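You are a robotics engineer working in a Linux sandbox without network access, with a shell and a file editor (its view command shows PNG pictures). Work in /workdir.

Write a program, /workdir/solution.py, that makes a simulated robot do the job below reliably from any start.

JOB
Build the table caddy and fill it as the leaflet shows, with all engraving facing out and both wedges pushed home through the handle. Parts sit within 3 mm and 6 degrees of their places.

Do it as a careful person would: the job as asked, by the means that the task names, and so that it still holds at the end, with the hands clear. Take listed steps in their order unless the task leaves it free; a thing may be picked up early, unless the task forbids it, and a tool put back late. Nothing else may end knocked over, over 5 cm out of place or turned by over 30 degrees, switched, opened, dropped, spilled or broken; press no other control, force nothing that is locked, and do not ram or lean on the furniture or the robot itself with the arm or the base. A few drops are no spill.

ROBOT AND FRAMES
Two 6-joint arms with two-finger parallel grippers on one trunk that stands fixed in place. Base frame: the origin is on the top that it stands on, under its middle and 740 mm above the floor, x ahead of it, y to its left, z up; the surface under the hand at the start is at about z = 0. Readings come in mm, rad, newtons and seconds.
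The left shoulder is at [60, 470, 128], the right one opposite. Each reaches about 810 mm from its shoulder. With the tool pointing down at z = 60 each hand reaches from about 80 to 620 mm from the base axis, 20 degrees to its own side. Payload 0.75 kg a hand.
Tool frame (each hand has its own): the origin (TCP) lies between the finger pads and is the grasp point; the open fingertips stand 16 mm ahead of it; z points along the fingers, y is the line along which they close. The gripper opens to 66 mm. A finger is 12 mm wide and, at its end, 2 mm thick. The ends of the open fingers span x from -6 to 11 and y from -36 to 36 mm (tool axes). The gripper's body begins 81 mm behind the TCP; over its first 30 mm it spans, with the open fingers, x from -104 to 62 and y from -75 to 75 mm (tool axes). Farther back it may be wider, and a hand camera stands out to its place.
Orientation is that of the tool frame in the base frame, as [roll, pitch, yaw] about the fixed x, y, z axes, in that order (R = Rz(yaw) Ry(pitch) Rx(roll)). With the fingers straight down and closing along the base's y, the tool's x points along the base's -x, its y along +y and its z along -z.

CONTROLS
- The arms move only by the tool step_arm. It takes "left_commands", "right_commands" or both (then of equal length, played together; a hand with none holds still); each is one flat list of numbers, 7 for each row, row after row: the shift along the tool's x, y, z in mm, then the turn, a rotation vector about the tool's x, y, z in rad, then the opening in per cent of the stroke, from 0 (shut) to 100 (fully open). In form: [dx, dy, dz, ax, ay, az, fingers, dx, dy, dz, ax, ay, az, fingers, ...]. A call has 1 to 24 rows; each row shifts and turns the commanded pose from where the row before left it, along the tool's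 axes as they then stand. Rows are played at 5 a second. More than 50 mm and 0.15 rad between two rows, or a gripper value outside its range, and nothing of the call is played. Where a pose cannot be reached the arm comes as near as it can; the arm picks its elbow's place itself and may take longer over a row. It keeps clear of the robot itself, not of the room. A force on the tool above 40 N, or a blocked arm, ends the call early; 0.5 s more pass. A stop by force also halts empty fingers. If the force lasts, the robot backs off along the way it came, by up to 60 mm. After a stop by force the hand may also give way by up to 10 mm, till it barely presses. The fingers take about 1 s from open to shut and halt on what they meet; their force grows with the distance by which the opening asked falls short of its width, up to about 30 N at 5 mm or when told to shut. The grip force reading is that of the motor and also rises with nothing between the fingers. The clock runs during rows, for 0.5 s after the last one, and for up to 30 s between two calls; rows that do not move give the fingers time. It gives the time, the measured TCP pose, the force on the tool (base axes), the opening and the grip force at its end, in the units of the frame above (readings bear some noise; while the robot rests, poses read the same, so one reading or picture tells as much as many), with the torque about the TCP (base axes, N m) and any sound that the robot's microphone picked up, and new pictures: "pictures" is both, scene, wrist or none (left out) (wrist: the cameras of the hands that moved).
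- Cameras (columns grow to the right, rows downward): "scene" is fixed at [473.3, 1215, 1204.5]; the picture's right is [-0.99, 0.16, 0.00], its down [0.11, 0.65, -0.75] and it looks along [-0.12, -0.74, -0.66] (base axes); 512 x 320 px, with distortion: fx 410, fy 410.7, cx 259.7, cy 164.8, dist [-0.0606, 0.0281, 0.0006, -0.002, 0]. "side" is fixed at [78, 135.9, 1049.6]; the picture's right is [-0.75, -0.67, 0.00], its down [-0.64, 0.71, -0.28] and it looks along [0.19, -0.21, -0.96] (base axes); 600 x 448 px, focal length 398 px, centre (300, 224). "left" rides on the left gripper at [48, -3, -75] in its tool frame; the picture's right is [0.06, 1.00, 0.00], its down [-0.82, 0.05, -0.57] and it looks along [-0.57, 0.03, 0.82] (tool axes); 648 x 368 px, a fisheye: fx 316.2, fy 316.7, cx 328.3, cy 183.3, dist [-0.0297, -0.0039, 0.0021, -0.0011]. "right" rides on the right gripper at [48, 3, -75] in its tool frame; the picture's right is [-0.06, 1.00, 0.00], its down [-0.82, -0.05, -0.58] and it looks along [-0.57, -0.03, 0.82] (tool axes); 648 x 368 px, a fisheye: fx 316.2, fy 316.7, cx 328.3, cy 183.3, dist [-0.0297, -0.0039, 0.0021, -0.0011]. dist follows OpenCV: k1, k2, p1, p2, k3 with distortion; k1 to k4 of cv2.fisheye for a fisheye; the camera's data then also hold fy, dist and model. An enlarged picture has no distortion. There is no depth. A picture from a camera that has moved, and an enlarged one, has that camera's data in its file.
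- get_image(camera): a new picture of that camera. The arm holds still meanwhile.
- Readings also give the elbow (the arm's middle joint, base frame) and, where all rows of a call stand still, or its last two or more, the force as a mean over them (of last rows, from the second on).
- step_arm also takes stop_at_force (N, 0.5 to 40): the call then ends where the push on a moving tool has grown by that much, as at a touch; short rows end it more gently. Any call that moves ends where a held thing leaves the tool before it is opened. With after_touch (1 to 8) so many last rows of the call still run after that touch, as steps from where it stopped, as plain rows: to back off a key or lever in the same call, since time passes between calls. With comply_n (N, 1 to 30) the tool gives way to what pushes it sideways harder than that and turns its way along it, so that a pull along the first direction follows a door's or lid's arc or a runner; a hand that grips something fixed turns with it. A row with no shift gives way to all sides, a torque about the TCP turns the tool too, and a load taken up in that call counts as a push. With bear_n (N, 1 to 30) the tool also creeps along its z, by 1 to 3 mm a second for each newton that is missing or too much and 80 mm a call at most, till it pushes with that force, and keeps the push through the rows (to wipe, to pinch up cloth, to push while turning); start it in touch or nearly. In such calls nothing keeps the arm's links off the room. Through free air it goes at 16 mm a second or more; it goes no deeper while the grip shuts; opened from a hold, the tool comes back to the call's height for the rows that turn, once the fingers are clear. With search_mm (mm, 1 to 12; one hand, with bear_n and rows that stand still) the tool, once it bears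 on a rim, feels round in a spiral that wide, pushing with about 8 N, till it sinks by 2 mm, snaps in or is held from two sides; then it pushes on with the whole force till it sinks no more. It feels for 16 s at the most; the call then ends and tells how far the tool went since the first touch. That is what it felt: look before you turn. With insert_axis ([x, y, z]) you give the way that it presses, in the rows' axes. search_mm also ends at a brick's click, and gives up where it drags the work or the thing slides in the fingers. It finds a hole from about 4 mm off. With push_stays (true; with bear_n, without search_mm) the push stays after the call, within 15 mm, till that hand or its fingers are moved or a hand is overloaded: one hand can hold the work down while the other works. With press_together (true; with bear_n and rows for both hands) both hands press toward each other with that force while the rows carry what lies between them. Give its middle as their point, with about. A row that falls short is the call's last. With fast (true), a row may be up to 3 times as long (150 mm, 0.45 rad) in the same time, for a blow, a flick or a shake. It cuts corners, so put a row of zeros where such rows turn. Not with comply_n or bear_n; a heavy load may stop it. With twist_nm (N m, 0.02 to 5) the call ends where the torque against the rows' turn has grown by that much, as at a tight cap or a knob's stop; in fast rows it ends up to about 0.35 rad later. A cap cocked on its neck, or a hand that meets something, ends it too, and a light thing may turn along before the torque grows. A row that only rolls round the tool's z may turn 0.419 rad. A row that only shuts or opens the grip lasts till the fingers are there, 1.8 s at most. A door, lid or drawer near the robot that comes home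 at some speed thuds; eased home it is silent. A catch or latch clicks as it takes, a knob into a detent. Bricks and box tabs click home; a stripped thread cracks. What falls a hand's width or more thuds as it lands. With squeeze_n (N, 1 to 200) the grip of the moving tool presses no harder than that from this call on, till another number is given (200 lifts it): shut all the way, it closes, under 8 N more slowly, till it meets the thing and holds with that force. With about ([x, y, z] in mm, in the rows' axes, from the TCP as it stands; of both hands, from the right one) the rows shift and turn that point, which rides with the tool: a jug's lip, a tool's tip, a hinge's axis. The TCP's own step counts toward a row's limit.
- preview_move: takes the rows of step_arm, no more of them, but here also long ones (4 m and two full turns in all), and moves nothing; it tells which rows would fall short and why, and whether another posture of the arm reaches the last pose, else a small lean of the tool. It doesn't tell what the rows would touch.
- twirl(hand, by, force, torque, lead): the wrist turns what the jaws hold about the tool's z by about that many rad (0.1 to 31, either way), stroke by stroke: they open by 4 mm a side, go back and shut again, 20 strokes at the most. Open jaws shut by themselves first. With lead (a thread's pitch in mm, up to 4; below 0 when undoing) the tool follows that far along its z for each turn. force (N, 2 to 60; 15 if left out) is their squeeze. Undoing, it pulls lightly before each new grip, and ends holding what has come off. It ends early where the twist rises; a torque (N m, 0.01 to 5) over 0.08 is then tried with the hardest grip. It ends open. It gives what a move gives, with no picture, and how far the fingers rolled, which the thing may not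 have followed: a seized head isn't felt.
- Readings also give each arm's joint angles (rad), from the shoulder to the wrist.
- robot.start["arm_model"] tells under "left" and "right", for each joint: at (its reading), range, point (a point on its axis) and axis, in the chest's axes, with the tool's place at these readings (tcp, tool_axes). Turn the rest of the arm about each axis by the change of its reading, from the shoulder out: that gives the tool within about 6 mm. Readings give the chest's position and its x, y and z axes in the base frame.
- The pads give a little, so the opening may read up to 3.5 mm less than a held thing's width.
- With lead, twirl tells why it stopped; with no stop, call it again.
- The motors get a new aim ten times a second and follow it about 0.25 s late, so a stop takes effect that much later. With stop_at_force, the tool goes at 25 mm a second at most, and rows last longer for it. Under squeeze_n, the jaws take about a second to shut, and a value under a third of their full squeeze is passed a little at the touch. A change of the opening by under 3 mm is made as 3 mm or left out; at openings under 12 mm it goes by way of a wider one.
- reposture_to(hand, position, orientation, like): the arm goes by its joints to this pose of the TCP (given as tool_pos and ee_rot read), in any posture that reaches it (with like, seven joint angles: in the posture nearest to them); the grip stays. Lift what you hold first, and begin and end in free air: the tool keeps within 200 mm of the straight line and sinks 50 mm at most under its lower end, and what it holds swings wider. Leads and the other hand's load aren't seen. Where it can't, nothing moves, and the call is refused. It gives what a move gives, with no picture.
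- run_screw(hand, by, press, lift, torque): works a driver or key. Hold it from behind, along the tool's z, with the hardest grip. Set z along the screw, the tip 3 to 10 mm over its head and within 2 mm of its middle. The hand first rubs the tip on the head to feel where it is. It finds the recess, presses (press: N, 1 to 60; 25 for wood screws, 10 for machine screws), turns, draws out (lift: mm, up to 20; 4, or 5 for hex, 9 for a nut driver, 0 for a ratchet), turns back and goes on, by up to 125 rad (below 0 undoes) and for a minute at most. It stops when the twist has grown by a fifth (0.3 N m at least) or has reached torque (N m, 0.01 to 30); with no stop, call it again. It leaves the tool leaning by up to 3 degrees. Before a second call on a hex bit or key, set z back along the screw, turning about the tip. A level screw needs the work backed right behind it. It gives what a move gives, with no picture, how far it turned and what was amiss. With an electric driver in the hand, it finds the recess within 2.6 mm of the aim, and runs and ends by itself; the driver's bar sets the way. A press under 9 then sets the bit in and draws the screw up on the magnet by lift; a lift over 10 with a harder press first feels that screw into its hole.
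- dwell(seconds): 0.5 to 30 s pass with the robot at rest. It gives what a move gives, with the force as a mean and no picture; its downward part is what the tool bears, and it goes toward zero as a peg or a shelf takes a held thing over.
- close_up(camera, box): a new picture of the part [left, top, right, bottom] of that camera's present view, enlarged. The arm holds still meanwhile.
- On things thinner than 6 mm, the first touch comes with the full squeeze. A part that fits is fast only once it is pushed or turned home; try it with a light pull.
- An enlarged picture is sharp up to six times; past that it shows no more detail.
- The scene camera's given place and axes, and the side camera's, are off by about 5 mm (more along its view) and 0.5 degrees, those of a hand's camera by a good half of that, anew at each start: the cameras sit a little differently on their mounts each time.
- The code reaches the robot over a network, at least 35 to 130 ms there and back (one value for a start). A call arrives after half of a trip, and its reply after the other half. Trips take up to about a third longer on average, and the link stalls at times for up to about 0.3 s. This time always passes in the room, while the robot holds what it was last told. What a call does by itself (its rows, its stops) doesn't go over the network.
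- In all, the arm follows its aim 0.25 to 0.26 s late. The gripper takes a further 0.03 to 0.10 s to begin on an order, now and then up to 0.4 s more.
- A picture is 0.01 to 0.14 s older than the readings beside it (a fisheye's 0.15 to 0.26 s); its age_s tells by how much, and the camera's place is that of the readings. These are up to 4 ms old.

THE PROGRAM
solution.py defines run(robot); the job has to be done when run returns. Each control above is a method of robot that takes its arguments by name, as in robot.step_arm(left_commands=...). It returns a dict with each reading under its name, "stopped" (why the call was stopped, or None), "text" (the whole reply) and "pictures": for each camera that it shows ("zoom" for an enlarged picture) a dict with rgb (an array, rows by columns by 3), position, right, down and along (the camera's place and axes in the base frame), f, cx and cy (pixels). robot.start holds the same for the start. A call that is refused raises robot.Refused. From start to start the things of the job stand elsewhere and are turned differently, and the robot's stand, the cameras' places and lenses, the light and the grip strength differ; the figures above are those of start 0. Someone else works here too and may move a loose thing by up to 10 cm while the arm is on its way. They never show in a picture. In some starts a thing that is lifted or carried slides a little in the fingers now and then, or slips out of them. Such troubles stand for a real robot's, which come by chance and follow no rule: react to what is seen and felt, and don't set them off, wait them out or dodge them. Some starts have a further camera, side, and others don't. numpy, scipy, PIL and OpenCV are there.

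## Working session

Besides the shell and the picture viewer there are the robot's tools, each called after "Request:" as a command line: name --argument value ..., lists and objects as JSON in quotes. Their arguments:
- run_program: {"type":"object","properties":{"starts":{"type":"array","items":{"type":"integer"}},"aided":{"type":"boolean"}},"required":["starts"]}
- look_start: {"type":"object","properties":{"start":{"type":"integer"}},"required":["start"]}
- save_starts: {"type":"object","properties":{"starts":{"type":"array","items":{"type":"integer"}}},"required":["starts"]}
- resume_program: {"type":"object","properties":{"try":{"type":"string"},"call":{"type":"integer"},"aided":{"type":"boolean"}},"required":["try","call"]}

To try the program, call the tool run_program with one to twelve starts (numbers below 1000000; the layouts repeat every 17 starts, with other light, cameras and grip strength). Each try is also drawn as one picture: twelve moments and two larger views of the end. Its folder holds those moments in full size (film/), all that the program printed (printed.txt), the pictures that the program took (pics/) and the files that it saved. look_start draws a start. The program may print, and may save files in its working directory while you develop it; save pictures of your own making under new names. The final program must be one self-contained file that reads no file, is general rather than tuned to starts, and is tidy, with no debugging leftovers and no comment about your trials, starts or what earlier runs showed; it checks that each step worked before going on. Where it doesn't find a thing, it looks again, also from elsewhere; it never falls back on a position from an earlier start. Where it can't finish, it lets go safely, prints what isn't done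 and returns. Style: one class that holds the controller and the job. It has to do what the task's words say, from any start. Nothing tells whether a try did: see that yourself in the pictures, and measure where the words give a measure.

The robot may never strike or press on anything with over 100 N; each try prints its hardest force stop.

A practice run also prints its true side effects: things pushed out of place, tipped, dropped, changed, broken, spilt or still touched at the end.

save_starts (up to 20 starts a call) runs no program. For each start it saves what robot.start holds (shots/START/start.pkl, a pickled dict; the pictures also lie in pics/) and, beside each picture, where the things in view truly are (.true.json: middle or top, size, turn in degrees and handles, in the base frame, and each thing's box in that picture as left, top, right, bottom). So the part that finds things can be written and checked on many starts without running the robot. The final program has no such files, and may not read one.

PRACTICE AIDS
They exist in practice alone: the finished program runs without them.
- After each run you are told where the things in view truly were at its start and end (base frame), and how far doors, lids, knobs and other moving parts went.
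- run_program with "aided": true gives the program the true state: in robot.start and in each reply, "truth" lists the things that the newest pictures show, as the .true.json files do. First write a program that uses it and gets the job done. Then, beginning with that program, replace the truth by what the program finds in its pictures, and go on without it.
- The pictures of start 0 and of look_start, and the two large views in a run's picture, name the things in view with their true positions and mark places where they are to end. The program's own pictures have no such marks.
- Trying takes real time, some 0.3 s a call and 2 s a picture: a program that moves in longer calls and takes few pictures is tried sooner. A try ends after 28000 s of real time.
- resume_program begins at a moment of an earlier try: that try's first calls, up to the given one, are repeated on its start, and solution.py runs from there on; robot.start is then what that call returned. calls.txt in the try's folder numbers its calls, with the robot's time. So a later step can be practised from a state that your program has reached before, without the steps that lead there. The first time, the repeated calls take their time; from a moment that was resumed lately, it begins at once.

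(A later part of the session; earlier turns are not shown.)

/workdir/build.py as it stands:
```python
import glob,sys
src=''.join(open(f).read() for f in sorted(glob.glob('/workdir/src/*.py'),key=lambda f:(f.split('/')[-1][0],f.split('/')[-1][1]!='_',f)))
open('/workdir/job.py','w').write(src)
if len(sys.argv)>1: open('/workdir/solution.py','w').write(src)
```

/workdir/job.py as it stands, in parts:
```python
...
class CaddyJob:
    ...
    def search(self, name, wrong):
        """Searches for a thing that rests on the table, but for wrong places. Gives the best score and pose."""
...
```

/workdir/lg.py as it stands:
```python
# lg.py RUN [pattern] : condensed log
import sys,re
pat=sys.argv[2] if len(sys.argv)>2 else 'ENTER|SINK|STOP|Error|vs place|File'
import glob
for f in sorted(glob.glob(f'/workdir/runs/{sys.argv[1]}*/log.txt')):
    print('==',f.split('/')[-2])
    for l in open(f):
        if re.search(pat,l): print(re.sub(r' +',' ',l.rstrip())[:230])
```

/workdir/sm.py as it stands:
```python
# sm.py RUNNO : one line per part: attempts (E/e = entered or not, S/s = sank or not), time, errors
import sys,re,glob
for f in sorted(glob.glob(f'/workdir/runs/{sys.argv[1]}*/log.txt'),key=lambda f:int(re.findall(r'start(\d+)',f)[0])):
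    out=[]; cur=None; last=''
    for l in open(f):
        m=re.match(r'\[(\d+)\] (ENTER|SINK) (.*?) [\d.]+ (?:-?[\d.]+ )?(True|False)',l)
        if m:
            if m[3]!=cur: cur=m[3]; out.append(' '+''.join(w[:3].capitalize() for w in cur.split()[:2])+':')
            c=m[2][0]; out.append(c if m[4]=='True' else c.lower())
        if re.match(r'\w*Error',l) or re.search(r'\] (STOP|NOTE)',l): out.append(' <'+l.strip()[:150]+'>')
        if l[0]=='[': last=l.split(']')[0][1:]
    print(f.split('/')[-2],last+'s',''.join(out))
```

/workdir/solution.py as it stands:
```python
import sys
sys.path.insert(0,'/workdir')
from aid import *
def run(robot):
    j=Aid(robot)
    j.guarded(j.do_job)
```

```bash
cd /workdir; python3 sm.py 072; python3 lg.py 072 'vs place' | awk '{print}' | grep -i 'wedge\|toothp\|salt\|pepper\|==' | cut -c1-100 | head -70
```

```text
072_start158 1833s  <[180] NOTE aside mustard> Mus:ESS Han:ES FirEnd:ES SecEnd:ES NeaLon:ESSES FarLon:ESSES Dec:ESS Pla:ESsESS SecWed:ESS FirWed:ESS Sal:ESS Pep:ESS Too:ESS Ket:ESS Mus:ESS Pla:ESS
072_start159 1940s  <[190] NOTE aside ketchup> Ket:ESS <[253] NOTE aside mustard> Mus:ESS Han:ES FirEnd:ES SecEnd:ES NeaLon:ESSES FarLon:ESSES Dec:ESS Pla:ESS SecWed:ESS FirWed:ESS Sal:ESS Pep:ESS Too:ESS Ket:ESS Mus:ESS Pla:ESS
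072_start162 1955s  Han:eES FirEnd:ES SecEnd:ES NeaLon:ESSES FarLon:ESSeES Dec:ESS Pla:ESS SecWed:ESS FirWed:ESS Sal:ESS Pep:ESS Too:ESS Ket:ESS Mus:ESS Pla:ESS
072_start163 1858s  Han:eES FirEnd:ES SecEnd:ES NeaLon:ESSES FarLon:ESSES Dec:ESS Pla:ESS SecWed:eESS FirWed:ESS Sal:ESS Pep:ESS Too:ESS Ket:ESS Mus:ESS Pla:ESS
072_start164 2042s  Han:eES FirEnd:ES SecEnd:ES NeaLon:ESSES FarLon:ESSES <[778] NOTE aside mustard> Mus:ESS Dec:ESS Pla:ESS SecWed:ESS FirWed:ESS Sal:ESS Pep:ESS Too:ESS Ket:ESS Mus:ESS Pla:ESS
072_start165 1798s  Han:ES FirEnd:ES SecEnd:ES NeaLon:ESSeES FarLon:ESSES Dec:ESS Pla:ESS SecWed:ESS FirWed:ESS Sal:ESS Pep:ESS Too:ESS Ket:ESS Mus:ESsESS Pla:ESS
== 072_start158
[1036] second wedge vs place [ 0.3 -0.3 -0.5 0.1 -0.5 0.1]
[1136] first wedge vs place [ 0.4 -0.5 -0.6 -0.2 0.1 0.1]
[1140] second wedge vs place [ 0.3 -0.4 -0.2 0.2 -0.6 0.2]
[1145] first wedge vs place [ 0.5 -0.7 -0.7 0.1 0.2 0. ]
[1260] salt vs place [-0.8 1.4 0.5 0.7 -0. 0.3]
[1382] pepper vs place [-0.6 0.6 0.8 0.2 0.2 0.3]
[1495] toothpicks vs place [-0.5 1.6 -1.6 1.2 -0.7 -0.1]
[1726] second wedge vs place [ 0.1 0.1 -0.3 0.1 -0.1 -0.1]
[1730] first wedge vs place [ 0.4 -0.1 -0.4 -0. 0.2 -0.1]
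[1826] second wedge vs place [ 0.1 0.2 -0.2 0.1 -0. -0. ]
[1829] first wedge vs place [ 0.2 0.2 -0. -0. 0.1 -0.2]
== 072_start159
[1132] second wedge vs place [ 0.1 -0.1 -0.5 0.6 -0.4 0.7]
[1221] first wedge vs place [ 0.3 -0.5 -0.5 0.2 -0.2 0.4]
[1226] second wedge vs place [ 0.1 -0.2 -0.3 0.4 -0.4 0.4]
[1231] first wedge vs place [ 0.2 -0.5 -0.5 0.1 -0.1 0.2]
[1349] salt vs place [-0.8 1.1 0.1 -0. 0.5 0.1]
[1474] pepper vs place [ 0. 0.3 0.6 -0.8 -0.2 0.2]
[1596] toothpicks vs place [-0.4 0.2 -1.7 -0.6 -0. -0.1]
[1831] second wedge vs place [ 0.2 -0.1 -0.3 0.3 -0.3 0.1]
[1836] first wedge vs place [ 0.3 -0.1 -0.2 -0. -0.3 -0. ]
[1933] second wedge vs place [ 0. 0.1 -0.1 0.1 -0.3 0. ]
[1936] first wedge vs place [ 0.2 0.2 -0. 0. -0.2 -0. ]
== 072_start162
[1140] second wedge vs place [-0.1 -0.4 -0.1 -0.4 -0.3 -0.5]
[1231] first wedge vs place [ 0.1 -0.1 -0.3 0.2 -0.3 0.3]
[1236] second wedge vs place [ 0.3 -0.2 -0.3 0.4 -0.6 0.4]
[1241] first wedge vs place [ 0.2 -0.4 -0.4 0.2 -0.1 0.2]
[1361] salt vs place [ 0.3 0.9 0.6 0.5 -0.3 0.2]
[1497] pepper vs place [-0. 0.6 0.4 0.2 -0.6 0.1]
[1616] toothpicks vs place [-1.7 1.4 -1.6 0.8 -0. -0.2]
[1844] second wedge vs place [ 0.3 0. -0.4 0.2 -0.1 -0.1]
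[1848] first wedge vs place [ 0.3 -0.1 -0.3 0.1 0.1 -0.1]
[1948] second wedge vs place [ 0.4 0.1 -0.3 0.1 -0. 0.1]
[1951] first wedge vs place [ 0. 0.2 -0.1 -0. 0.2 -0.1]
== 072_start163
[1047] second wedge vs place [-0.3 -0.6 -0.1 -0.7 0.2 -0.9]
[1159] first wedge vs place [ 0.1 -0.3 -0.3 -0. 0.1 0.1]
[1163] second wedge vs place [ 0.2 -0.4 -0.1 0.3 -0.1 0.1]
[1168] first wedge vs place [ 0.2 -0.6 -0.4 0.1 0.2 0. ]
[1278] salt vs place [-1.3 1.4 0.1 0.4 0.4 0.3]
[1406] pepper vs place [-1.2 0.3 0.5 -0.4 -0.2 0.9]
[1525] toothpicks vs place [-0.6 1.1 -1.8 1.2 -0.1 -0. ]
[1753] second wedge vs place [ 0.2 -0.1 -0.4 0.3 -0. -0.1]
[1758] first wedge vs place [ 0.3 -0. -0.4 0.2 0.1 -0.1]
[1852] second wedge vs place [ 0.2 0.1 -0.3 0.1 -0. -0. ]
[1854] first wedge vs place [ 0.1 0.1 -0.2 -0. 0. -0.2]
== 072_start164
[1103] second wedge vs place [ 0.2 -0.6 -0.3 0. -0.5 -0.2]
[1298] first wedge vs place [ 0.4 -0.3 -0.6 0.1 0. 0.2]
[1302] second wedge vs place [ 0.2 -0.4 -0.1 0.3 -0.5 0.1]
[1307] first wedge vs place [ 0.3 -0.4 -0.6 0.2 0.1 -0.1]
[1419] salt vs place [ 0.3 1.5 0.2 0.5 -0.6 0.4]
[1564] pepper vs place [ 1.4 0.3 -0. 0.6 -0.2 0.2]
[1674] toothpicks vs place [-0.3 1.2 -2.2 1.7 0.1 -0.4]
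[1926] second wedge vs place [-0. -0.2 0. 0. -0.2 0. ]
[1931] first wedge vs place [ 0.2 -0.1 0.1 -0. 0.1 -0.1]
[2035] second wedge vs place [-0.2 0.1 0.1 0. -0.1 -0.1]
[2038] first wedge vs place [-0. 0.3 0.2 0.1 0.2 -0.1]
== 072_start165
[993] second wedge vs place [-0. -0.5 -0.7 -0.5 0. -0.2]
[1077] first wedge vs place [ 0.1 -0.2 -0.1 -0.3 0.6 -0.2]
[1082] second wedge vs place [ 0.2 0.1 -0.6 0.2 0. 0.2]
[1088] first wedge vs place [ 0.1 0.5 -0.2 0.7 1. 0.6]
[1195] salt vs place [-1. -0.4 0.6 -0. 0.1 0.5]
[1314] pepper vs place [ 0.6 -2.6 1. -2.6 -1.4 0.6]
[1421] toothpicks vs place [-1. 2. -1.5 1.7 -0.8 -0. ]
[1682] second wedge vs place [ 0.2 0.1 -0.7 0. 0.1 -0.1]
[1687] first wedge vs place [-0. -0. -0.4 -0.2 1.7 -0.2]
```

```bash
cd /workdir && python3 build.py 1 && wc -l solution.py && awk 'length>120' solution.py | wc -l && python3 - <<'E'
import ast,re,collections
s=open('solution.py').read(); t=ast.parse(s)
defs=[n.name for n in ast.walk(t) if isinstance(n,(ast.FunctionDef,ast.ClassDef))]
tops=[x.id for n in t.body if isinstance(n,ast.Assign) for tg in n.targets for x in ast.walk(tg) if isinstance(x,ast.Name)]
imps=[(a.asname or a.name).split('.')[0] for n in t.body if isinstance(n,(ast.Import,ast.ImportFrom)) for a in n.names]
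print('unused',[d for d in set(defs+tops+imps) if len(re.findall(r'\b'+d+r'\b',s))<2])
attrs=collections.Counter(re.findall(r'self\.(\w+)',s)); print('attrs once',[a for a,c in attrs.items() if c<2 and a not in defs])
print('classes',[n.name for n in ast.walk(t) if isinstance(n,ast.ClassDef)])
print([l.strip() for l in s.split('\n') if re.search(r'print\(|open\(|truth|trial|start \d|debug|TODO',l)])
E
grep -n '#' solution.py | cut -c1-170; sed -n 1,40p solution.py
```

```text
2316 solution.py
0
unused ['__init__']
attrs once []
classes ['CaddyJob']
['print(f"Stopped, since {trouble}. Not in place: {\', \'.join(left)}.")', 'print(f"The hands aren\'t clear, since {trouble}.")']
23:# ---------------------------------------------------------------- poses
102:# ---------------------------------------------------------------- convex solids
176:# ---------------------------------------------------------------- the arms
248:# ---------------------------------------------------------------- the things
432:# Bounds on log(red / green), log(green / blue) and log(green), each less the table's.
441:# Where each part stands in the racks, and where the leaflet has it on the base.
481:# ---------------------------------------------------------------- how the things are handled
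663:# ---------------------------------------------------------------- pictures
874:    # ------------------------------------------------------------ the estimate
984:                    if name == "pepper" and other in ("deck", *WEDGES):  # It is as dark as their holes and rims.
1118:    # ------------------------------------------------------------ planning
1219:    # ------------------------------------------------------------ moving
1367:    # ------------------------------------------------------------ looking
1398:    # ------------------------------------------------------------ handling
1795:    # ------------------------------------------------------------ finding
1849:            if name == "pepper":  # Its bright cap tells it from shadows.
2080:    # ------------------------------------------------------------ the job
2179:                elif name in WEDGES and self.within(name, self.seat(name), 20):  # It would lift the handle.
2300:                if left[0] in (CONDIMENTS[0], "plaque"):  # A wedge can work loose.
"""Builds the table caddy and fills it.

The hand cameras fit outline models of the parts to their pictures. One Kalman filter holds the
poses of all things together with the calibration of both arms, so that every picture also tells
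where the fingers truly are. Lengths are in mm, poses are 4 x 4 matrices, and a twist is a shift
followed by a rotation vector.
"""
import functools
import itertools
from types import SimpleNamespace as Record

import cv2
import numpy as np
from scipy.linalg import block_diag
from scipy.sparse.csgraph import dijkstra
from scipy.spatial import ConvexHull
from scipy.spatial.transform import Rotation

DEG = np.pi / 180
X, Y, Z = np.eye(3)


# ---------------------------------------------------------------- poses

def rot(vector):
    return cv2.Rodrigues(np.array(vector, float))[0]


def rotvec(R):
    axis = np.array([R[2, 1] - R[1, 2], R[0, 2] - R[2, 0], R[1, 0] - R[0, 1]]) / 2
    sine, cosine = np.linalg.norm(axis), (np.trace(R) - 1) / 2
    if cosine < -0.99:
        return Rotation.from_matrix(R).as_rotvec()
    return axis * np.arctan2(sine, cosine) / max(sine, 1e-12)


def pose(R=None, p=(0, 0, 0)):
    T = np.eye(4)
    T[:3, 3] = p
    if R is not None:
```

```bash
cd /workdir && sed -n 40,180p src/a_geometry.py; cat src/c_pictures.py
```

```text
    if R is not None:
        T[:3, :3] = R
    return T


def shift(x=0.0, y=0.0, z=0.0):
    return pose(None, (x, y, z))


def turn(axis, degrees):
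    return pose(rot(np.eye(3)["xyz".index(axis)] * degrees * DEG))


def inv(T):
    return pose(T[:3, :3].T, -T[:3, :3].T @ T[:3, 3])


def apply(T, points):
    return np.asarray(points, float) @ T[:3, :3].T + T[:3, 3]


def screw(twist):
    return pose(rot(twist[3:]), rot(twist[3:] / 2) @ twist[:3])


def gap(A, B):
    """The step from pose A to pose B, in A's axes."""
    D = inv(A) @ B
    return np.r_[D[:3, 3], rotvec(D[:3, :3])]


def span(A, B):
    """How far apart two poses are, counting a turn by the way it moves a hand's length."""
    step = gap(A, B)
    return np.linalg.norm(step[:3]) + 150 * np.linalg.norm(step[3:])


def blend(A, B, share):
    step = gap(A, B) * share
    return A @ pose(rot(step[3:]), step[:3])


def adjoint(T):
    R, (x, y, z) = T[:3, :3], T[:3, 3]
    A = np.zeros((6, 6))
    A[:3, :3] = A[3:, 3:] = R
    A[:3, 3:] = np.array([[0, -z, y], [z, 0, -x], [-y, x, 0]]) @ R
    return A


def unit(v):
    return v / (np.linalg.norm(v, axis=-1, keepdims=True) + 1e-12)


def heading(v):
    return np.arctan2(v[1], v[0]) / DEG


DOWN = turn("y", 180)
UPRIGHT = turn("x", 90)


# ---------------------------------------------------------------- convex solids

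def lattice(xs, ys, zs):
    return np.array(list(itertools.product(xs, ys, zs)), float)


def corners(x0, x1, y0, y1, z0, z1):
    return lattice((x0, x1), (y0, y1), (z0, z1))


def solid(points, step=8.0):
    """A convex solid: ten bounding planes, and points along its edges."""
    points = np.unique(np.array(points, float), axis=0)
    planes = np.unique(np.round(ConvexHull(points).equations, 6) + 0.0, axis=0)
    on = np.abs(points @ planes[:, :3].T + planes[:, 3]) < 1e-2
    rim = [np.linspace(points[i], points[j], int(np.linalg.norm(points[i] - points[j]) / step) + 2)
           for i, j in itertools.combinations(range(len(points)), 2) if (on[i] & on[j]).sum() >= 2]
    return Record(planes=np.resize(planes, (10, 4)), points=np.unique(np.vstack(rim), axis=0))


def block(*limits, step=8.0):
    return solid(corners(*limits), step)


def column(radius, z0, z1, top=None):
    angles = np.arange(8) * 45 * DEG
    return solid([(1.04 * r * np.cos(a), 1.04 * r * np.sin(a), z)
                  for r, z in ((radius, z0), (top or radius, z1)) for a in angles])


def placed(T, solids):
    """The planes of solids that stand at T, as an array of solids by planes by 4."""
    return np.array([s.planes for s in solids]) @ inv(T)


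def gather(parts):
    """The planes and the points of (pose, solids) pairs."""
    return Record(planes=np.vstack([placed(T, solids) for T, solids in parts]),
                  points=np.vstack([apply(T, s.points) for T, solids in parts for s in solids]))


def distances(planes, points):
    """How far each point lies outside the nearest solid."""
    flat = planes.reshape(-1, 4).astype(np.float32)
    heights = flat[:, :3] @ points.T.astype(np.float32) + flat[:, 3:]
    return heights.reshape(len(planes), 10, len(points)).max(1).min(0)


def first_cuts(planes, eye, points, margin):
    """The share of the way from the eye to each point that is free of solids."""
    start = (planes[..., :3] @ eye + planes[..., 3] - margin)[..., None]
    end = planes[..., :3] @ points.T + planes[..., 3:] - margin
    near = ~((start > 0) & (end > 0)).any(1).all(1)
    start, end = start[near], end[near]
    where = start / np.where(np.abs(start - end) < 1e-9, 1e-9, start - end)
    enter = np.where(start > end, where, 0).max(1)
    leave = np.where(start < end, where, 1).min(1)
    return np.where(enter < leave, enter, 1).min(0, initial=1)


def blocked(planes, eye, points, margin):
    return first_cuts(planes, eye, points, margin) < 1


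def rest_heights(planes, points):
    """How far each of some clouds of points has to be raised to rest on the solids or on the table."""
    eye = np.r_[np.median(points[:, 0, :2], axis=0), 1e5]
    steps = np.arange(-250, 251, 5.0)
    heights = np.array([1 - first_cuts(planes, eye, lattice([eye[0] + step], eye[1] + steps, [0]), 0)
                        for step in steps]) * eye[2]
    index = np.clip((points[..., :2] - eye[:2] + 252.5) // 5, 0, 100).astype(int)
    return (heights[index[..., 0], index[..., 1]] - points[..., 2]).max(1)


# ---------------------------------------------------------------- the arms

HANDS = ("left", "right")
OTHER = {"left": "right", "right": "left"}
SHOULDER = {"left": np.array([60.0, 470, 128]), "right": np.array([60.0, -470, 128])}
# ---------------------------------------------------------------- pictures

def camera_pose(picture):
    axes = np.array([picture["right"], picture["down"], picture["along"]], float).T
    return pose(Rotation.from_matrix(axes).as_matrix(), picture["position"])


def make_lens(picture):
    return Record(focal=np.array([picture["f"], picture.get("fy", picture["f"])]),
                  centre=np.array([picture["cx"], picture["cy"]]) - 0.5, size=np.array(picture["rgb"].shape[1::-1]),
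                  fisheye=picture["dist"] if picture.get("model") == "fisheye" else None)


def make_view(picture, hand):
    rgb = picture["rgb"].astype(np.float32)
    rgb, linear = (cv2.GaussianBlur(image, (0, 0), 0.7) for image in (rgb, (rgb / 255) ** 2.2))
    return Record(hand=hand, rgb=rgb, linear=linear, edges={}, **vars(make_lens(picture)))


def project(view, points):
    """Pixels of points given in the camera's frame."""
    x, y, z = points[..., 0], points[..., 1], points[..., 2]
    if view.fisheye is None:
        scale = 1 / np.maximum(z, 1e-3)
    else:
        radius = np.hypot(x, y) + 1e-9
        angle, k = np.arctan2(radius, z), view.fisheye
        square = np.minimum(angle * angle, 2.0)
        scale = angle * (1 + square * (k[0] + square * (k[1] + square * (k[2] + square * k[3])))) / radius
    return np.stack([x * scale, y * scale], -1) * view.focal + view.centre


def in_frame(view, pixels, border=4):
    within = ((pixels > border) & (pixels < view.size - 1 - border)).all(-1)
    if view.fisheye is not None:
        within &= np.linalg.norm(pixels - view.centre, axis=-1) < 315
    return within


def sample(image, pixels):
    grid = pixels.astype(np.float32)
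    return cv2.remap(image, grid[..., 0], grid[..., 1], cv2.INTER_LINEAR, borderMode=cv2.BORDER_REPLICATE)


def woodiness(rgb):
    return rgb @ np.float32([0.55, 0.5, -0.8])


def edge_lines(view, points, tangents, outward):
    """Edge points in the camera's frame: their pixels, outward normals, and shift along these per mm."""
    pixels = project(view, points)
    slope = np.stack([(project(view, points + step) - pixels) * 100 for step in np.eye(3) / 100], -1)
    along = np.einsum("nij,nj->ni", slope, tangents)
    normals = unit(np.c_[along[:, 1], -along[:, 0]])
    gradients = np.einsum("ni,nij->nj", normals, slope)
    sign = np.where((gradients * outward).sum(1) < 0, -1, 1)[:, None]
    return pixels, normals * sign, gradients * sign


def seek_edges(view, pixels, normals, kinds, reach):
    """How far along its normal each edge lies in the picture, and how clear it is (0 to 1)."""
    steps = np.arange(-reach - 1.5, reach + 1.6, 0.5)
    rgb = sample(view.rgb, pixels[:, None] + steps[:, None] * normals[:, None])
    wood, light = woodiness(rgb), rgb.mean(2)
    kinds = kinds[:, None]
    change = np.where(kinds == RIM_ON_GROUND, light[:, 2:] - light[:, :-2], wood[:, :-2] - wood[:, 2:])
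    if (kinds >= BODY).any():
        change = np.where(kinds >= BODY, np.linalg.norm(rgb[:, 2:] - rgb[:, :-2], axis=2) * 0.7, change)
    middle, steps = change[:, 1:-1], steps[2:-2]
    contrast = np.minimum(middle / (light[:, 2:-2] + 25), 0.2)
    peak = (middle >= change[:, :-2]) & (middle > change[:, 2:]) & (middle > 3)
    score = np.where(peak, contrast, 0) * np.exp(-(steps / reach) ** 2)
    rows, best = np.arange(len(pixels)), score.argmax(1)
    offsets, fine = steps[best], np.arange(-2.5, 2.6, 0.5)
    for _ in range(2):
        linear = sample(view.linear, pixels[:, None] + (offsets[:, None] + fine)[..., None] * normals[:, None])
        rise = np.einsum("nkc,nc->nk", linear[:, 2:] - linear[:, :-2], linear[:, -2] - linear[:, 1])
        weights = np.maximum(rise, 0) ** 2 + 1e-20
        offsets = offsets + weights @ fine[1:-1] / weights.sum(1)
    return offsets, np.where(score[rows, best] > 0, np.clip(contrast[rows, best] / 0.08, 0, 1), 0)


def sight_noise(middle):
    """The covariance of the error that one picture makes in a thing's twist: most of it is in depth."""
    sight = unit(middle)
    frame = adjoint(pose(rot(np.cross((0, 0, 1), sight)), middle))
    return frame @ np.diag(SIGHT ** 2) @ frame.T


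def edge_sectors(view, tint=None):
    """At each pixel where a tint, or else wood, ends: the direction in which it does, in 16ths of a turn."""
    level = np.log(view.rgb + 12) @ np.float32(tint) if tint else np.log(np.maximum(woodiness(view.rgb), 0) + 25)
    gx, gy = (cv2.Sobel(level, cv2.CV_32F, *d) for d in ((1, 0), (0, 1)))
    found = cv2.Canny((gx * 500).astype(np.int16), (gy * 500).astype(np.int16), 120, 240, L2gradient=True) > 0
    return np.where(found, np.arctan2(-gy, -gx) * 8 / np.pi, np.nan)


def edge_distances(sectors):
    """For 16 directions, each pixel's distance to an edge of that direction."""
    found, maps = np.isfinite(sectors), np.empty((16, *sectors.shape), np.float16)
    for k in range(16):
        free = np.ones(found.shape, np.uint8)
        free[found] = np.abs((sectors[found] - k + 8) % 16 - 8) > 0.9
        maps[k] = np.minimum(cv2.distanceTransform(free, cv2.DIST_L2, 3), 99)
    return maps


def sight_lines(view):
    """The direction that each cell of 8 by 8 pixels of a fisheye picture sees, in the camera's frame."""
    cells = np.stack(np.meshgrid(np.arange(4, view.size[0], 8), np.arange(4, view.size[1], 8)), -1)
    bent = (cells - view.centre) / view.focal
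    radius = np.linalg.norm(bent, axis=2, keepdims=True)
    angle = radius / (1 + view.fisheye[0] * radius ** 2)
    return np.dstack([unit(bent) * np.sin(angle), np.cos(angle)]), in_frame(view, cells, 0)


def make_scan(view, camera, arms, known):
    """A whole picture made ready for searching: its colours less the table's, and its edges off some known points."""
    rays, framed = sight_lines(view)
    rays, eye = rays @ camera[:3, :3].T, camera[:3, 3]
    ends = eye + rays * eye[2] / np.maximum(-rays[..., 2:], 0.2)
    free = framed & ~blocked(arms, eye, ends.reshape(-1, 3), 2.0).reshape(framed.shape)
    tones = np.log(view.rgb + 6) @ np.float32([[1, 0, 0], [-1, 1, 1], [0, -1, 0]])
    ground = tones[4::8, 4::8][free & (np.abs(ends[..., :2] - [280, 0]) < [240, 560]).all(-1)]
    warmth = ground[:, 0] + ground[:, 1]
    table = np.median(ground[warmth <= np.quantile(warmth, 0.3)], axis=0)
    pixels, explained = project(view, apply(inv(camera), known)).round().astype(int), np.zeros(tones.shape[:2])
    explained[tuple(pixels[in_frame(view, pixels)].T[::-1])] = 1
    sectors = np.where(cv2.dilate(explained, np.ones((5, 5))), np.nan, edge_sectors(view))
    return Record(camera=camera, ends=ends, free=free, tones=tones - table, sectors=sectors, focal=view.focal,
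                  centre=view.centre, size=view.size, fisheye=view.fisheye)


def evidence(scan, colour, screens):
    """For each pixel, 1 where it has the colour, 0 where it hasn't, and -1 where a known thing hides the table."""
    hidden = blocked(screens, scan.camera[:3, 3], scan.ends.reshape(-1, 3), 1.0).reshape(scan.free.shape)
    hidden = np.kron(hidden | ~scan.free, np.ones((8, 8), bool))
    marks = np.where(hidden, -1, ((scan.tones > colour[0]) & (scan.tones < colour[1])).all(-1))
    marks[[0, -1]] = marks[:, [0, -1]] = -1
    return marks.astype(np.int8)


def free_depths(scan, screens):
    """How far each cell of a scan sees before it meets a known thing or the table."""
    eye = scan.camera[:3, 3]
    clear = first_cuts(screens, eye, scan.ends.reshape(-1, 3), 0).reshape(scan.free.shape) * scan.free
    return clear * np.linalg.norm(scan.ends - eye, axis=2)


def likeness(shape, R, origins, sights):
    """How well some scans show a thing's colour in each of some poses, from 0 to 1."""
    probes, split = np.vstack([shape.covered, shape.beside]), [0, len(shape.covered)]
    hits, seen = np.zeros((2, len(R), 2))
    for scan, marks, depths in sights:
        ways, axes = origins - scan.camera[:3, 3], R.copy()
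        if shape.profile:
            axes[..., 1] = unit(np.cross(ways, R[..., 2]))
            axes[..., 0] = np.cross(axes[..., 1], R[..., 2])
        points = ((probes @ axes.transpose(0, 2, 1) + ways[:, None]) @ scan.camera[:3, :3]).astype(np.float32)
        x, y = np.moveaxis(np.clip(project(scan, points) + 0.5, 0, scan.size - 1).astype(np.int16), 2, 0)
        values = np.where(depths[y // 8, x // 8] > np.linalg.norm(points, axis=2) - 30, marks[y, x], -1)
        weights = np.minimum(400 / np.linalg.norm(ways, axis=1, keepdims=True), 1) ** 4
        hits += weights * np.add.reduceat(values > 0, split, axis=1, dtype=int)
        seen += weights * np.add.reduceat(values >= 0, split, axis=1, dtype=int)
    doubt = 0.15 * np.array([len(shape.covered), len(shape.beside)])
    return hits[:, 0] / (seen + doubt)[:, 0] * ((seen - hits) / (seen + doubt))[:, 1] ** 2


def outline_gains(shape, R, middles, scan, maps, depths, limit):
    """For poses of a plate, how much more of its outline a scan shows than it belies: lengthwise and crosswise."""
    every = len(shape.points) // 50 + 1
    P, N = (shape.points[::every] - shape.middle).astype(np.float32), shape.normals[::every].astype(np.float32)
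    axes = (R.transpose(0, 2, 1) @ scan.camera[:3, :3]).astype(np.float32)
    origins = apply(inv(scan.camera), middles).astype(np.float32)[:, None]
    eye = -origins @ axes.transpose(0, 2, 1)
    side = np.sign(eye[..., 2])
    points = P @ axes + origins + side[..., None] * axes[:, 2:] * shape.thick / 2
    pixels = project(scan, points)
    along = project(scan, points + np.cross(Z, N).astype(np.float32) @ axes) - pixels
    sectors = np.round(np.arctan2(along[..., 1], along[..., 0]) * 8 / np.pi + 4 * side).astype(int) % 16
    x, y = np.moveaxis(np.clip(pixels + 0.5, 0, scan.size - 1).astype(int), 2, 0)
    seen = in_frame(scan, pixels) & (depths[y // 8, x // 8] > np.linalg.norm(points, axis=2) - 10)
    weights = seen * np.minimum(3 * np.abs(unit(eye)[..., 2]), 1) * np.where(((eye - P) * N).sum(2) > 0, 1, 0.5)
    shares = np.square(N[:, :2]) / np.square(N[:, :2]).sum(0)
    return (weights * (0.7 - np.minimum(maps[sectors, y, x].astype(np.float32) / limit, 1))) @ shares
```

```bash
cd /workdir && cp solution.py v/solution_073.py && cmp solution.py job.py
```

```text
(no output)
```

Request:
run_program --starts '[166,167,168,169,170,171]'

```text
start 166: the program ran to its end; ended at 1760 s after 959 calls; force stops 0; side effects: none; picture: runs/073_start166/film.png
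truly, at the start (base frame, mm): caddy base middle [256.0, -44.0, 5.0], turned 106.0 degrees; caddy end wall middle [240.0, 245.0, 40.0], turned -90.0 degrees; engraved caddy wall middle [350.0, 245.0, 37.0], turned -90.0 degrees; caddy end wall middle [295.0, 245.0, 40.0], turned -90.0 degrees; engraved caddy wall middle [405.0, 245.0, 37.0], turned -90.0 degrees; caddy handle middle [460.0, 245.0, 75.0], turned -90.0 degrees; ketchup bottle middle [459.0, -412.0, 73.0], turned 154.0 degrees; mustard bottle middle [417.0, -564.0, 21.0], turned 146.0 degrees; salt shaker middle [415.0, -329.0, 44.0], turned -177.0 degrees; pepper shaker middle [458.0, -571.0, 44.0], turned -15.0 degrees; toothpick dispenser middle [116.0, -261.0, 44.0], turned -95.0 degrees; caddy deck middle [315.0, -290.0, 23.0], turned -90.0 degrees; caddy wedge middle [445.0, -37.0, 24.0], turned -90.0 degrees; caddy wedge middle [445.0, -102.0, 24.0], turned -90.0 degrees; menu plaque middle [445.0, 50.0, 64.0], turned -90.0 degrees; caddy leaflet middle [613.0, -41.0, 133.0], turned -90.0 degrees
truly, at the end (base frame, mm): caddy base middle [232.0, 18.0, 5.0], turned -180.0 degrees; caddy end wall middle [328.0, 18.0, 34.0], turned -90.0 degrees; engraved caddy wall middle [232.0, -38.0, 31.0], turned 0.0 degrees; caddy end wall middle [136.0, 18.0, 34.0], turned -90.0 degrees; engraved caddy wall middle [232.0, 74.0, 31.0], turned -180.0 degrees; caddy handle middle [232.0, 18.0, 69.0], turned 0.0 degrees; ketchup bottle middle [299.0, -11.0, 84.0], turned -95.0 degrees; mustard bottle middle [166.0, -10.0, 84.0], turned 176.0 degrees; salt shaker middle [299.0, 46.0, 55.0], turned 22.0 degrees; pepper shaker middle [167.0, 46.0, 55.0], turned 49.0 degrees; toothpick dispenser middle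 [233.0, -18.0, 54.0], turned 169.0 degrees; caddy deck middle [232.0, 18.0, 63.0], turned 180.0 degrees; caddy wedge middle [208.0, 19.0, 82.0], turned -90.0 degrees; caddy wedge middle [256.0, 19.0, 82.0], turned -90.0 degrees; menu plaque middle [231.0, 65.0, 67.0], turned -180.0 degrees

start 167: the program ran to its end; ended at 1898 s after 1047 calls; force stops 0; side effects: none; picture: runs/073_start167/film.png
truly, at the start (base frame, mm): caddy base middle [205.0, -32.0, 5.0], turned -122.0 degrees; caddy end wall middle [240.0, 245.0, 40.0], turned -90.0 degrees; engraved caddy wall middle [350.0, 245.0, 37.0], turned -90.0 degrees; caddy end wall middle [295.0, 245.0, 40.0], turned -90.0 degrees; engraved caddy wall middle [405.0, 245.0, 37.0], turned -90.0 degrees; caddy handle middle [460.0, 245.0, 75.0], turned -90.0 degrees; ketchup bottle middle [599.0, -408.0, 73.0], turned -123.0 degrees; mustard bottle middle [427.0, -210.0, 73.0], turned 170.0 degrees; salt shaker middle [516.0, -280.0, 44.0], turned -1.0 degrees; pepper shaker middle [292.0, -569.0, 44.0], turned 107.0 degrees; toothpick dispenser middle [267.0, -444.0, 44.0], turned -74.0 degrees; caddy deck middle [315.0, -290.0, 23.0], turned -90.0 degrees; caddy wedge middle [445.0, -37.0, 24.0], turned -90.0 degrees; caddy wedge middle [445.0, -102.0, 24.0], turned -90.0 degrees; menu plaque middle [445.0, 50.0, 64.0], turned -90.0 degrees; caddy leaflet middle [593.0, 41.0, 133.0], turned -95.0 degrees
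truly, at the end (base frame, mm): caddy base middle [220.0, 13.0, 5.0], turned -179.0 degrees; caddy end wall middle [316.0, 15.0, 34.0], turned -89.0 degrees; engraved caddy wall middle [221.0, -43.0, 31.0], turned 1.0 degrees; caddy end wall middle [124.0, 11.0, 34.0], turned -89.0 degrees; engraved caddy wall middle [219.0, 69.0, 31.0], turned -179.0 degrees; caddy handle middle [220.0, 13.0, 69.0], turned 1.0 degrees; ketchup bottle middle [287.0, -14.0, 84.0], turned -5.0 degrees; mustard bottle middle [155.0, -18.0, 84.0], turned -168.0 degrees; salt shaker middle [286.0, 41.0, 55.0], turned 14.0 degrees; pepper shaker middle [155.0, 39.0, 55.0], turned 158.0 degrees; toothpick dispenser middle [223.0, -24.0, 54.0], turned 8.0 degrees; caddy deck middle [220.0, 13.0, 63.0], turned -179.0 degrees; caddy wedge middle [196.0, 14.0, 82.0], turned -89.0 degrees; caddy wedge middle [244.0, 15.0, 82.0], turned -89.0 degrees; menu plaque middle [218.0, 60.0, 67.0], turned -179.0 degrees

start 168: the program ran to its end; ended at 1932 s after 1006 calls; force stops 0; side effects: none; picture: runs/073_start168/film.png
truly, at the start (base frame, mm): caddy base middle [186.0, -67.0, 5.0], turned -64.0 degrees; caddy end wall middle [190.0, 245.0, 40.0], turned -90.0 degrees; engraved caddy wall middle [300.0, 245.0, 37.0], turned -90.0 degrees; caddy end wall middle [245.0, 245.0, 40.0], turned -90.0 degrees; engraved caddy wall middle [355.0, 245.0, 37.0], turned -90.0 degrees; caddy handle middle [410.0, 245.0, 75.0], turned -90.0 degrees; ketchup bottle middle [341.0, -555.0, 73.0], turned -152.0 degrees; mustard bottle middle [399.0, -189.0, 73.0], turned 80.0 degrees; salt shaker middle [378.0, -365.0, 44.0], turned -136.0 degrees; pepper shaker middle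 [437.0, -451.0, 44.0], turned 36.0 degrees; toothpick dispenser middle [339.0, -474.0, 44.0], turned 167.0 degrees; caddy deck middle [265.0, -290.0, 23.0], turned -90.0 degrees; caddy wedge middle [395.0, -37.0, 24.0], turned -90.0 degrees; caddy wedge middle [395.0, -102.0, 24.0], turned -90.0 degrees; menu plaque middle [395.0, 50.0, 64.0], turned -90.0 degrees
truly, at the end (base frame, mm): caddy base middle [222.0, 17.0, 5.0], turned -2.0 degrees; caddy end wall middle [318.0, 14.0, 34.0], turned -92.0 degrees; engraved caddy wall middle [220.0, -39.0, 31.0], turned -2.0 degrees; caddy end wall middle [126.0, 19.0, 34.0], turned -92.0 degrees; engraved caddy wall middle [224.0, 72.0, 31.0], turned 178.0 degrees; caddy handle middle [222.0, 17.0, 69.0], turned -2.0 degrees; ketchup bottle middle [288.0, -15.0, 84.0], turned -110.0 degrees; mustard bottle middle [156.0, -9.0, 84.0], turned 106.0 degrees; salt shaker middle [290.0, 43.0, 55.0], turned -113.0 degrees; pepper shaker middle [157.0, 45.0, 55.0], turned 177.0 degrees; toothpick dispenser middle [222.0, -22.0, 54.0], turned -83.0 degrees; caddy deck middle [222.0, 16.0, 63.0], turned 178.0 degrees; caddy wedge middle [198.0, 18.0, 82.0], turned -92.0 degrees; caddy wedge middle [246.0, 16.0, 82.0], turned -92.0 degrees; menu plaque middle [223.0, 63.0, 67.0], turned 178.0 degrees

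start 169: the program ran to its end; ended at 1922 s after 1022 calls; force stops 0; side effects: none; picture: runs/073_start169/film.png
truly, at the start (base frame, mm): caddy base middle [250.0, 21.0, 5.0], turned 173.0 degrees; caddy end wall middle [240.0, 245.0, 40.0], turned -90.0 degrees; engraved caddy wall middle [350.0, 245.0, 37.0], turned -90.0 degrees; caddy end wall middle [295.0, 245.0, 40.0], turned -90.0 degrees; engraved caddy wall middle [405.0, 245.0, 37.0], turned -90.0 degrees; caddy handle middle [460.0, 245.0, 75.0], turned -90.0 degrees; ketchup bottle middle [644.0, -406.0, 73.0], turned -172.0 degrees; mustard bottle middle [374.0, -105.0, 73.0], turned -151.0 degrees; salt shaker middle [371.0, -502.0, 44.0], turned -122.0 degrees; pepper shaker middle [159.0, -96.0, 44.0], turned 144.0 degrees; toothpick dispenser middle [466.0, -256.0, 44.0], turned 34.0 degrees; caddy deck middle [315.0, -290.0, 23.0], turned -90.0 degrees; caddy wedge middle [445.0, -37.0, 24.0], turned -90.0 degrees; caddy wedge middle [445.0, -102.0, 24.0], turned -90.0 degrees; menu plaque middle [445.0, 50.0, 64.0], turned -90.0 degrees; caddy leaflet middle [614.0, 10.0, 133.0], turned -90.0 degrees
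truly, at the end (base frame, mm): caddy base middle [229.0, 11.0, 5.0], turned -179.0 degrees; caddy end wall middle [326.0, 12.0, 34.0], turned -89.0 degrees; engraved caddy wall middle [230.0, -45.0, 31.0], turned 1.0 degrees; caddy end wall middle [134.0, 10.0, 34.0], turned -89.0 degrees; engraved caddy wall middle [229.0, 67.0, 31.0], turned -179.0 degrees; caddy handle middle [229.0, 11.0, 69.0], turned 1.0 degrees; ketchup bottle middle [297.0, -18.0, 84.0], turned -90.0 degrees; mustard bottle middle [165.0, -18.0, 84.0], turned -132.0 degrees; salt shaker middle [296.0, 39.0, 55.0], turned -75.0 degrees; pepper shaker middle [165.0, 38.0, 55.0], turned -154.0 degrees; toothpick dispenser middle [231.0, -25.0, 54.0], turned 81.0 degrees; caddy deck middle [230.0, 11.0, 63.0], turned -179.0 degrees; caddy wedge middle [206.0, 11.0, 82.0], turned -90.0 degrees; caddy wedge middle [254.0, 12.0, 82.0], turned -89.0 degrees; menu plaque middle [228.0, 58.0, 67.0], turned -180.0 degrees

start 170: the program ran to its end; ended at 1752 s after 960 calls; force stops 0; side effects: none; picture: runs/073_start170/film.png
truly, at the start (base frame, mm): caddy base middle [244.0, -34.0, 5.0], turned 148.0 degrees; caddy end wall middle [240.0, 245.0, 40.0], turned -90.0 degrees; engraved caddy wall middle [350.0, 245.0, 37.0], turned -90.0 degrees; caddy end wall middle [295.0, 245.0, 40.0], turned -90.0 degrees; engraved caddy wall middle [405.0, 245.0, 37.0], turned -90.0 degrees; caddy handle middle [460.0, 245.0, 75.0], turned -90.0 degrees; ketchup bottle middle [156.0, -211.0, 73.0], turned -103.0 degrees; mustard bottle middle [430.0, -214.0, 73.0], turned -83.0 degrees; salt shaker middle [242.0, -450.0, 44.0], turned 36.0 degrees; pepper shaker middle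 [558.0, -278.0, 44.0], turned 161.0 degrees; toothpick dispenser middle [518.0, -362.0, 44.0], turned -139.0 degrees; caddy deck middle [315.0, -290.0, 23.0], turned -90.0 degrees; caddy wedge middle [445.0, -37.0, 24.0], turned -90.0 degrees; caddy wedge middle [445.0, -102.0, 24.0], turned -90.0 degrees; menu plaque middle [445.0, 50.0, 64.0], turned -90.0 degrees; caddy leaflet middle [600.0, 28.0, 133.0], turned -91.0 degrees
truly, at the end (base frame, mm): caddy base middle [225.0, 16.0, 5.0], turned -179.0 degrees; caddy end wall middle [321.0, 17.0, 34.0], turned -89.0 degrees; engraved caddy wall middle [225.0, -41.0, 31.0], turned 1.0 degrees; caddy end wall middle [129.0, 14.0, 34.0], turned -89.0 degrees; engraved caddy wall middle [224.0, 72.0, 31.0], turned -179.0 degrees; caddy handle middle [224.0, 16.0, 69.0], turned 1.0 degrees; ketchup bottle middle [291.0, -12.0, 84.0], turned -50.0 degrees; mustard bottle middle [159.0, -14.0, 84.0], turned -61.0 degrees; salt shaker middle [291.0, 45.0, 55.0], turned 76.0 degrees; pepper shaker middle [157.0, 42.0, 55.0], turned -69.0 degrees; toothpick dispenser middle [227.0, -20.0, 54.0], turned -69.0 degrees; caddy deck middle [224.0, 16.0, 63.0], turned -179.0 degrees; caddy wedge middle [200.0, 17.0, 82.0], turned -89.0 degrees; caddy wedge middle [248.0, 17.0, 82.0], turned -89.0 degrees; menu plaque middle [223.0, 63.0, 67.0], turned -179.0 degrees

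start 171: the program ran to its end; ended at 1762 s after 964 calls; force stops 0; side effects: none; picture: runs/073_start171/film.png
truly, at the start (base frame, mm): caddy base middle [211.0, 57.0, 5.0], turned -91.0 degrees; caddy end wall middle [190.0, 295.0, 40.0], turned -90.0 degrees; engraved caddy wall middle [300.0, 295.0, 37.0], turned -90.0 degrees; caddy end wall middle [245.0, 295.0, 40.0], turned -90.0 degrees; engraved caddy wall middle [355.0, 295.0, 37.0], turned -90.0 degrees; caddy handle middle [410.0, 295.0, 75.0], turned -90.0 degrees; ketchup bottle middle [503.0, -330.0, 73.0], turned -72.0 degrees; mustard bottle middle [496.0, -191.0, 73.0], turned 78.0 degrees; salt shaker middle [458.0, -467.0, 44.0], turned -108.0 degrees; pepper shaker middle [393.0, -265.0, 44.0], turned -115.0 degrees; toothpick dispenser middle [106.0, -142.0, 44.0], turned -102.0 degrees; caddy deck middle [265.0, -240.0, 23.0], turned -90.0 degrees; caddy wedge middle [395.0, 13.0, 24.0], turned -90.0 degrees; caddy wedge middle [395.0, -52.0, 24.0], turned -90.0 degrees; menu plaque middle [395.0, 100.0, 64.0], turned -90.0 degrees; caddy leaflet middle [549.0, 89.0, 133.0], turned -90.0 degrees
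truly, at the end (base frame, mm): caddy base middle [222.0, 16.0, 5.0], turned -179.0 degrees; caddy end wall middle [318.0, 18.0, 34.0], turned -89.0 degrees; engraved caddy wall middle [223.0, -40.0, 31.0], turned 1.0 degrees; caddy end wall middle [126.0, 13.0, 34.0], turned -89.0 degrees; engraved caddy wall middle [221.0, 72.0, 31.0], turned -179.0 degrees; caddy handle middle [222.0, 16.0, 69.0], turned 1.0 degrees; ketchup bottle middle [289.0, -13.0, 84.0], turned 38.0 degrees; mustard bottle middle [158.0, -15.0, 84.0], turned -151.0 degrees; salt shaker middle [288.0, 44.0, 55.0], turned 103.0 degrees; pepper shaker middle [156.0, 42.0, 55.0], turned -6.0 degrees; toothpick dispenser middle [224.0, -22.0, 54.0], turned -56.0 degrees; caddy deck middle [222.0, 15.0, 63.0], turned -179.0 degrees; caddy wedge middle [198.0, 16.0, 82.0], turned -89.0 degrees; caddy wedge middle [246.0, 17.0, 82.0], turned -89.0 degrees; menu plaque middle [221.0, 63.0, 67.0], turned -179.0 degrees; caddy leaflet middle [549.0, 89.0, 133.0], turned -90.0 degrees
```

```bash
cd /workdir; grep -n 'DECK = ' -A8 src/b_shapes.py | head -30; ls runs/073_start166; cat runs/073_start*/printed.txt; grep -c . runs/073_start166/calls.txt; grep -i 'left the tool\|stopp' runs/073_start*/calls.txt | head
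```

```text
98:DECK = plate(BOARD, [slot(x, y, 6.1, 14.6) for x in (-96, 96) for y in (-35, 35)]
99-             + [slot(0, 0, 100.7, 6.25), slot(0, -47, 56.5, 6.7), hole(0, 37, 29)]
100-             + [hole(x, y, d) for x in (-66, 66) for y, d in ((-28, 36.3), (28.5, 44.3))])
101-HANDLE = plate(mirrored(tab(55, 24, 0, -8) + [(92.45, 0), (92.45, WALL), (49.9, WALL)] + arc(35.9, 109, 14, 0, 90)
102-                        + [(35.9, 125)]),
103-               [arc(24.5, 95.8, 11.5, -90, 90, 9) + arc(-24.5, 95.8, 11.5, 90, 270, 9)]
104-               + [slot(x, 61.6, 6.1, 13.6) for x in (-24, 24)],
105-               [(-92.45, 92.45, -8, WALL), (-50, 50, WALL, 125)], (-5.5, 122.5))
106-LONG_WALL = plate(mirrored(tab(55, 24, 0, -8) + [(92.45, 0), (92.45, WALL)]), sharp=(-5.5, 999))
calls.txt
film
film.png
pics
printed.txt
solution.py
959
```

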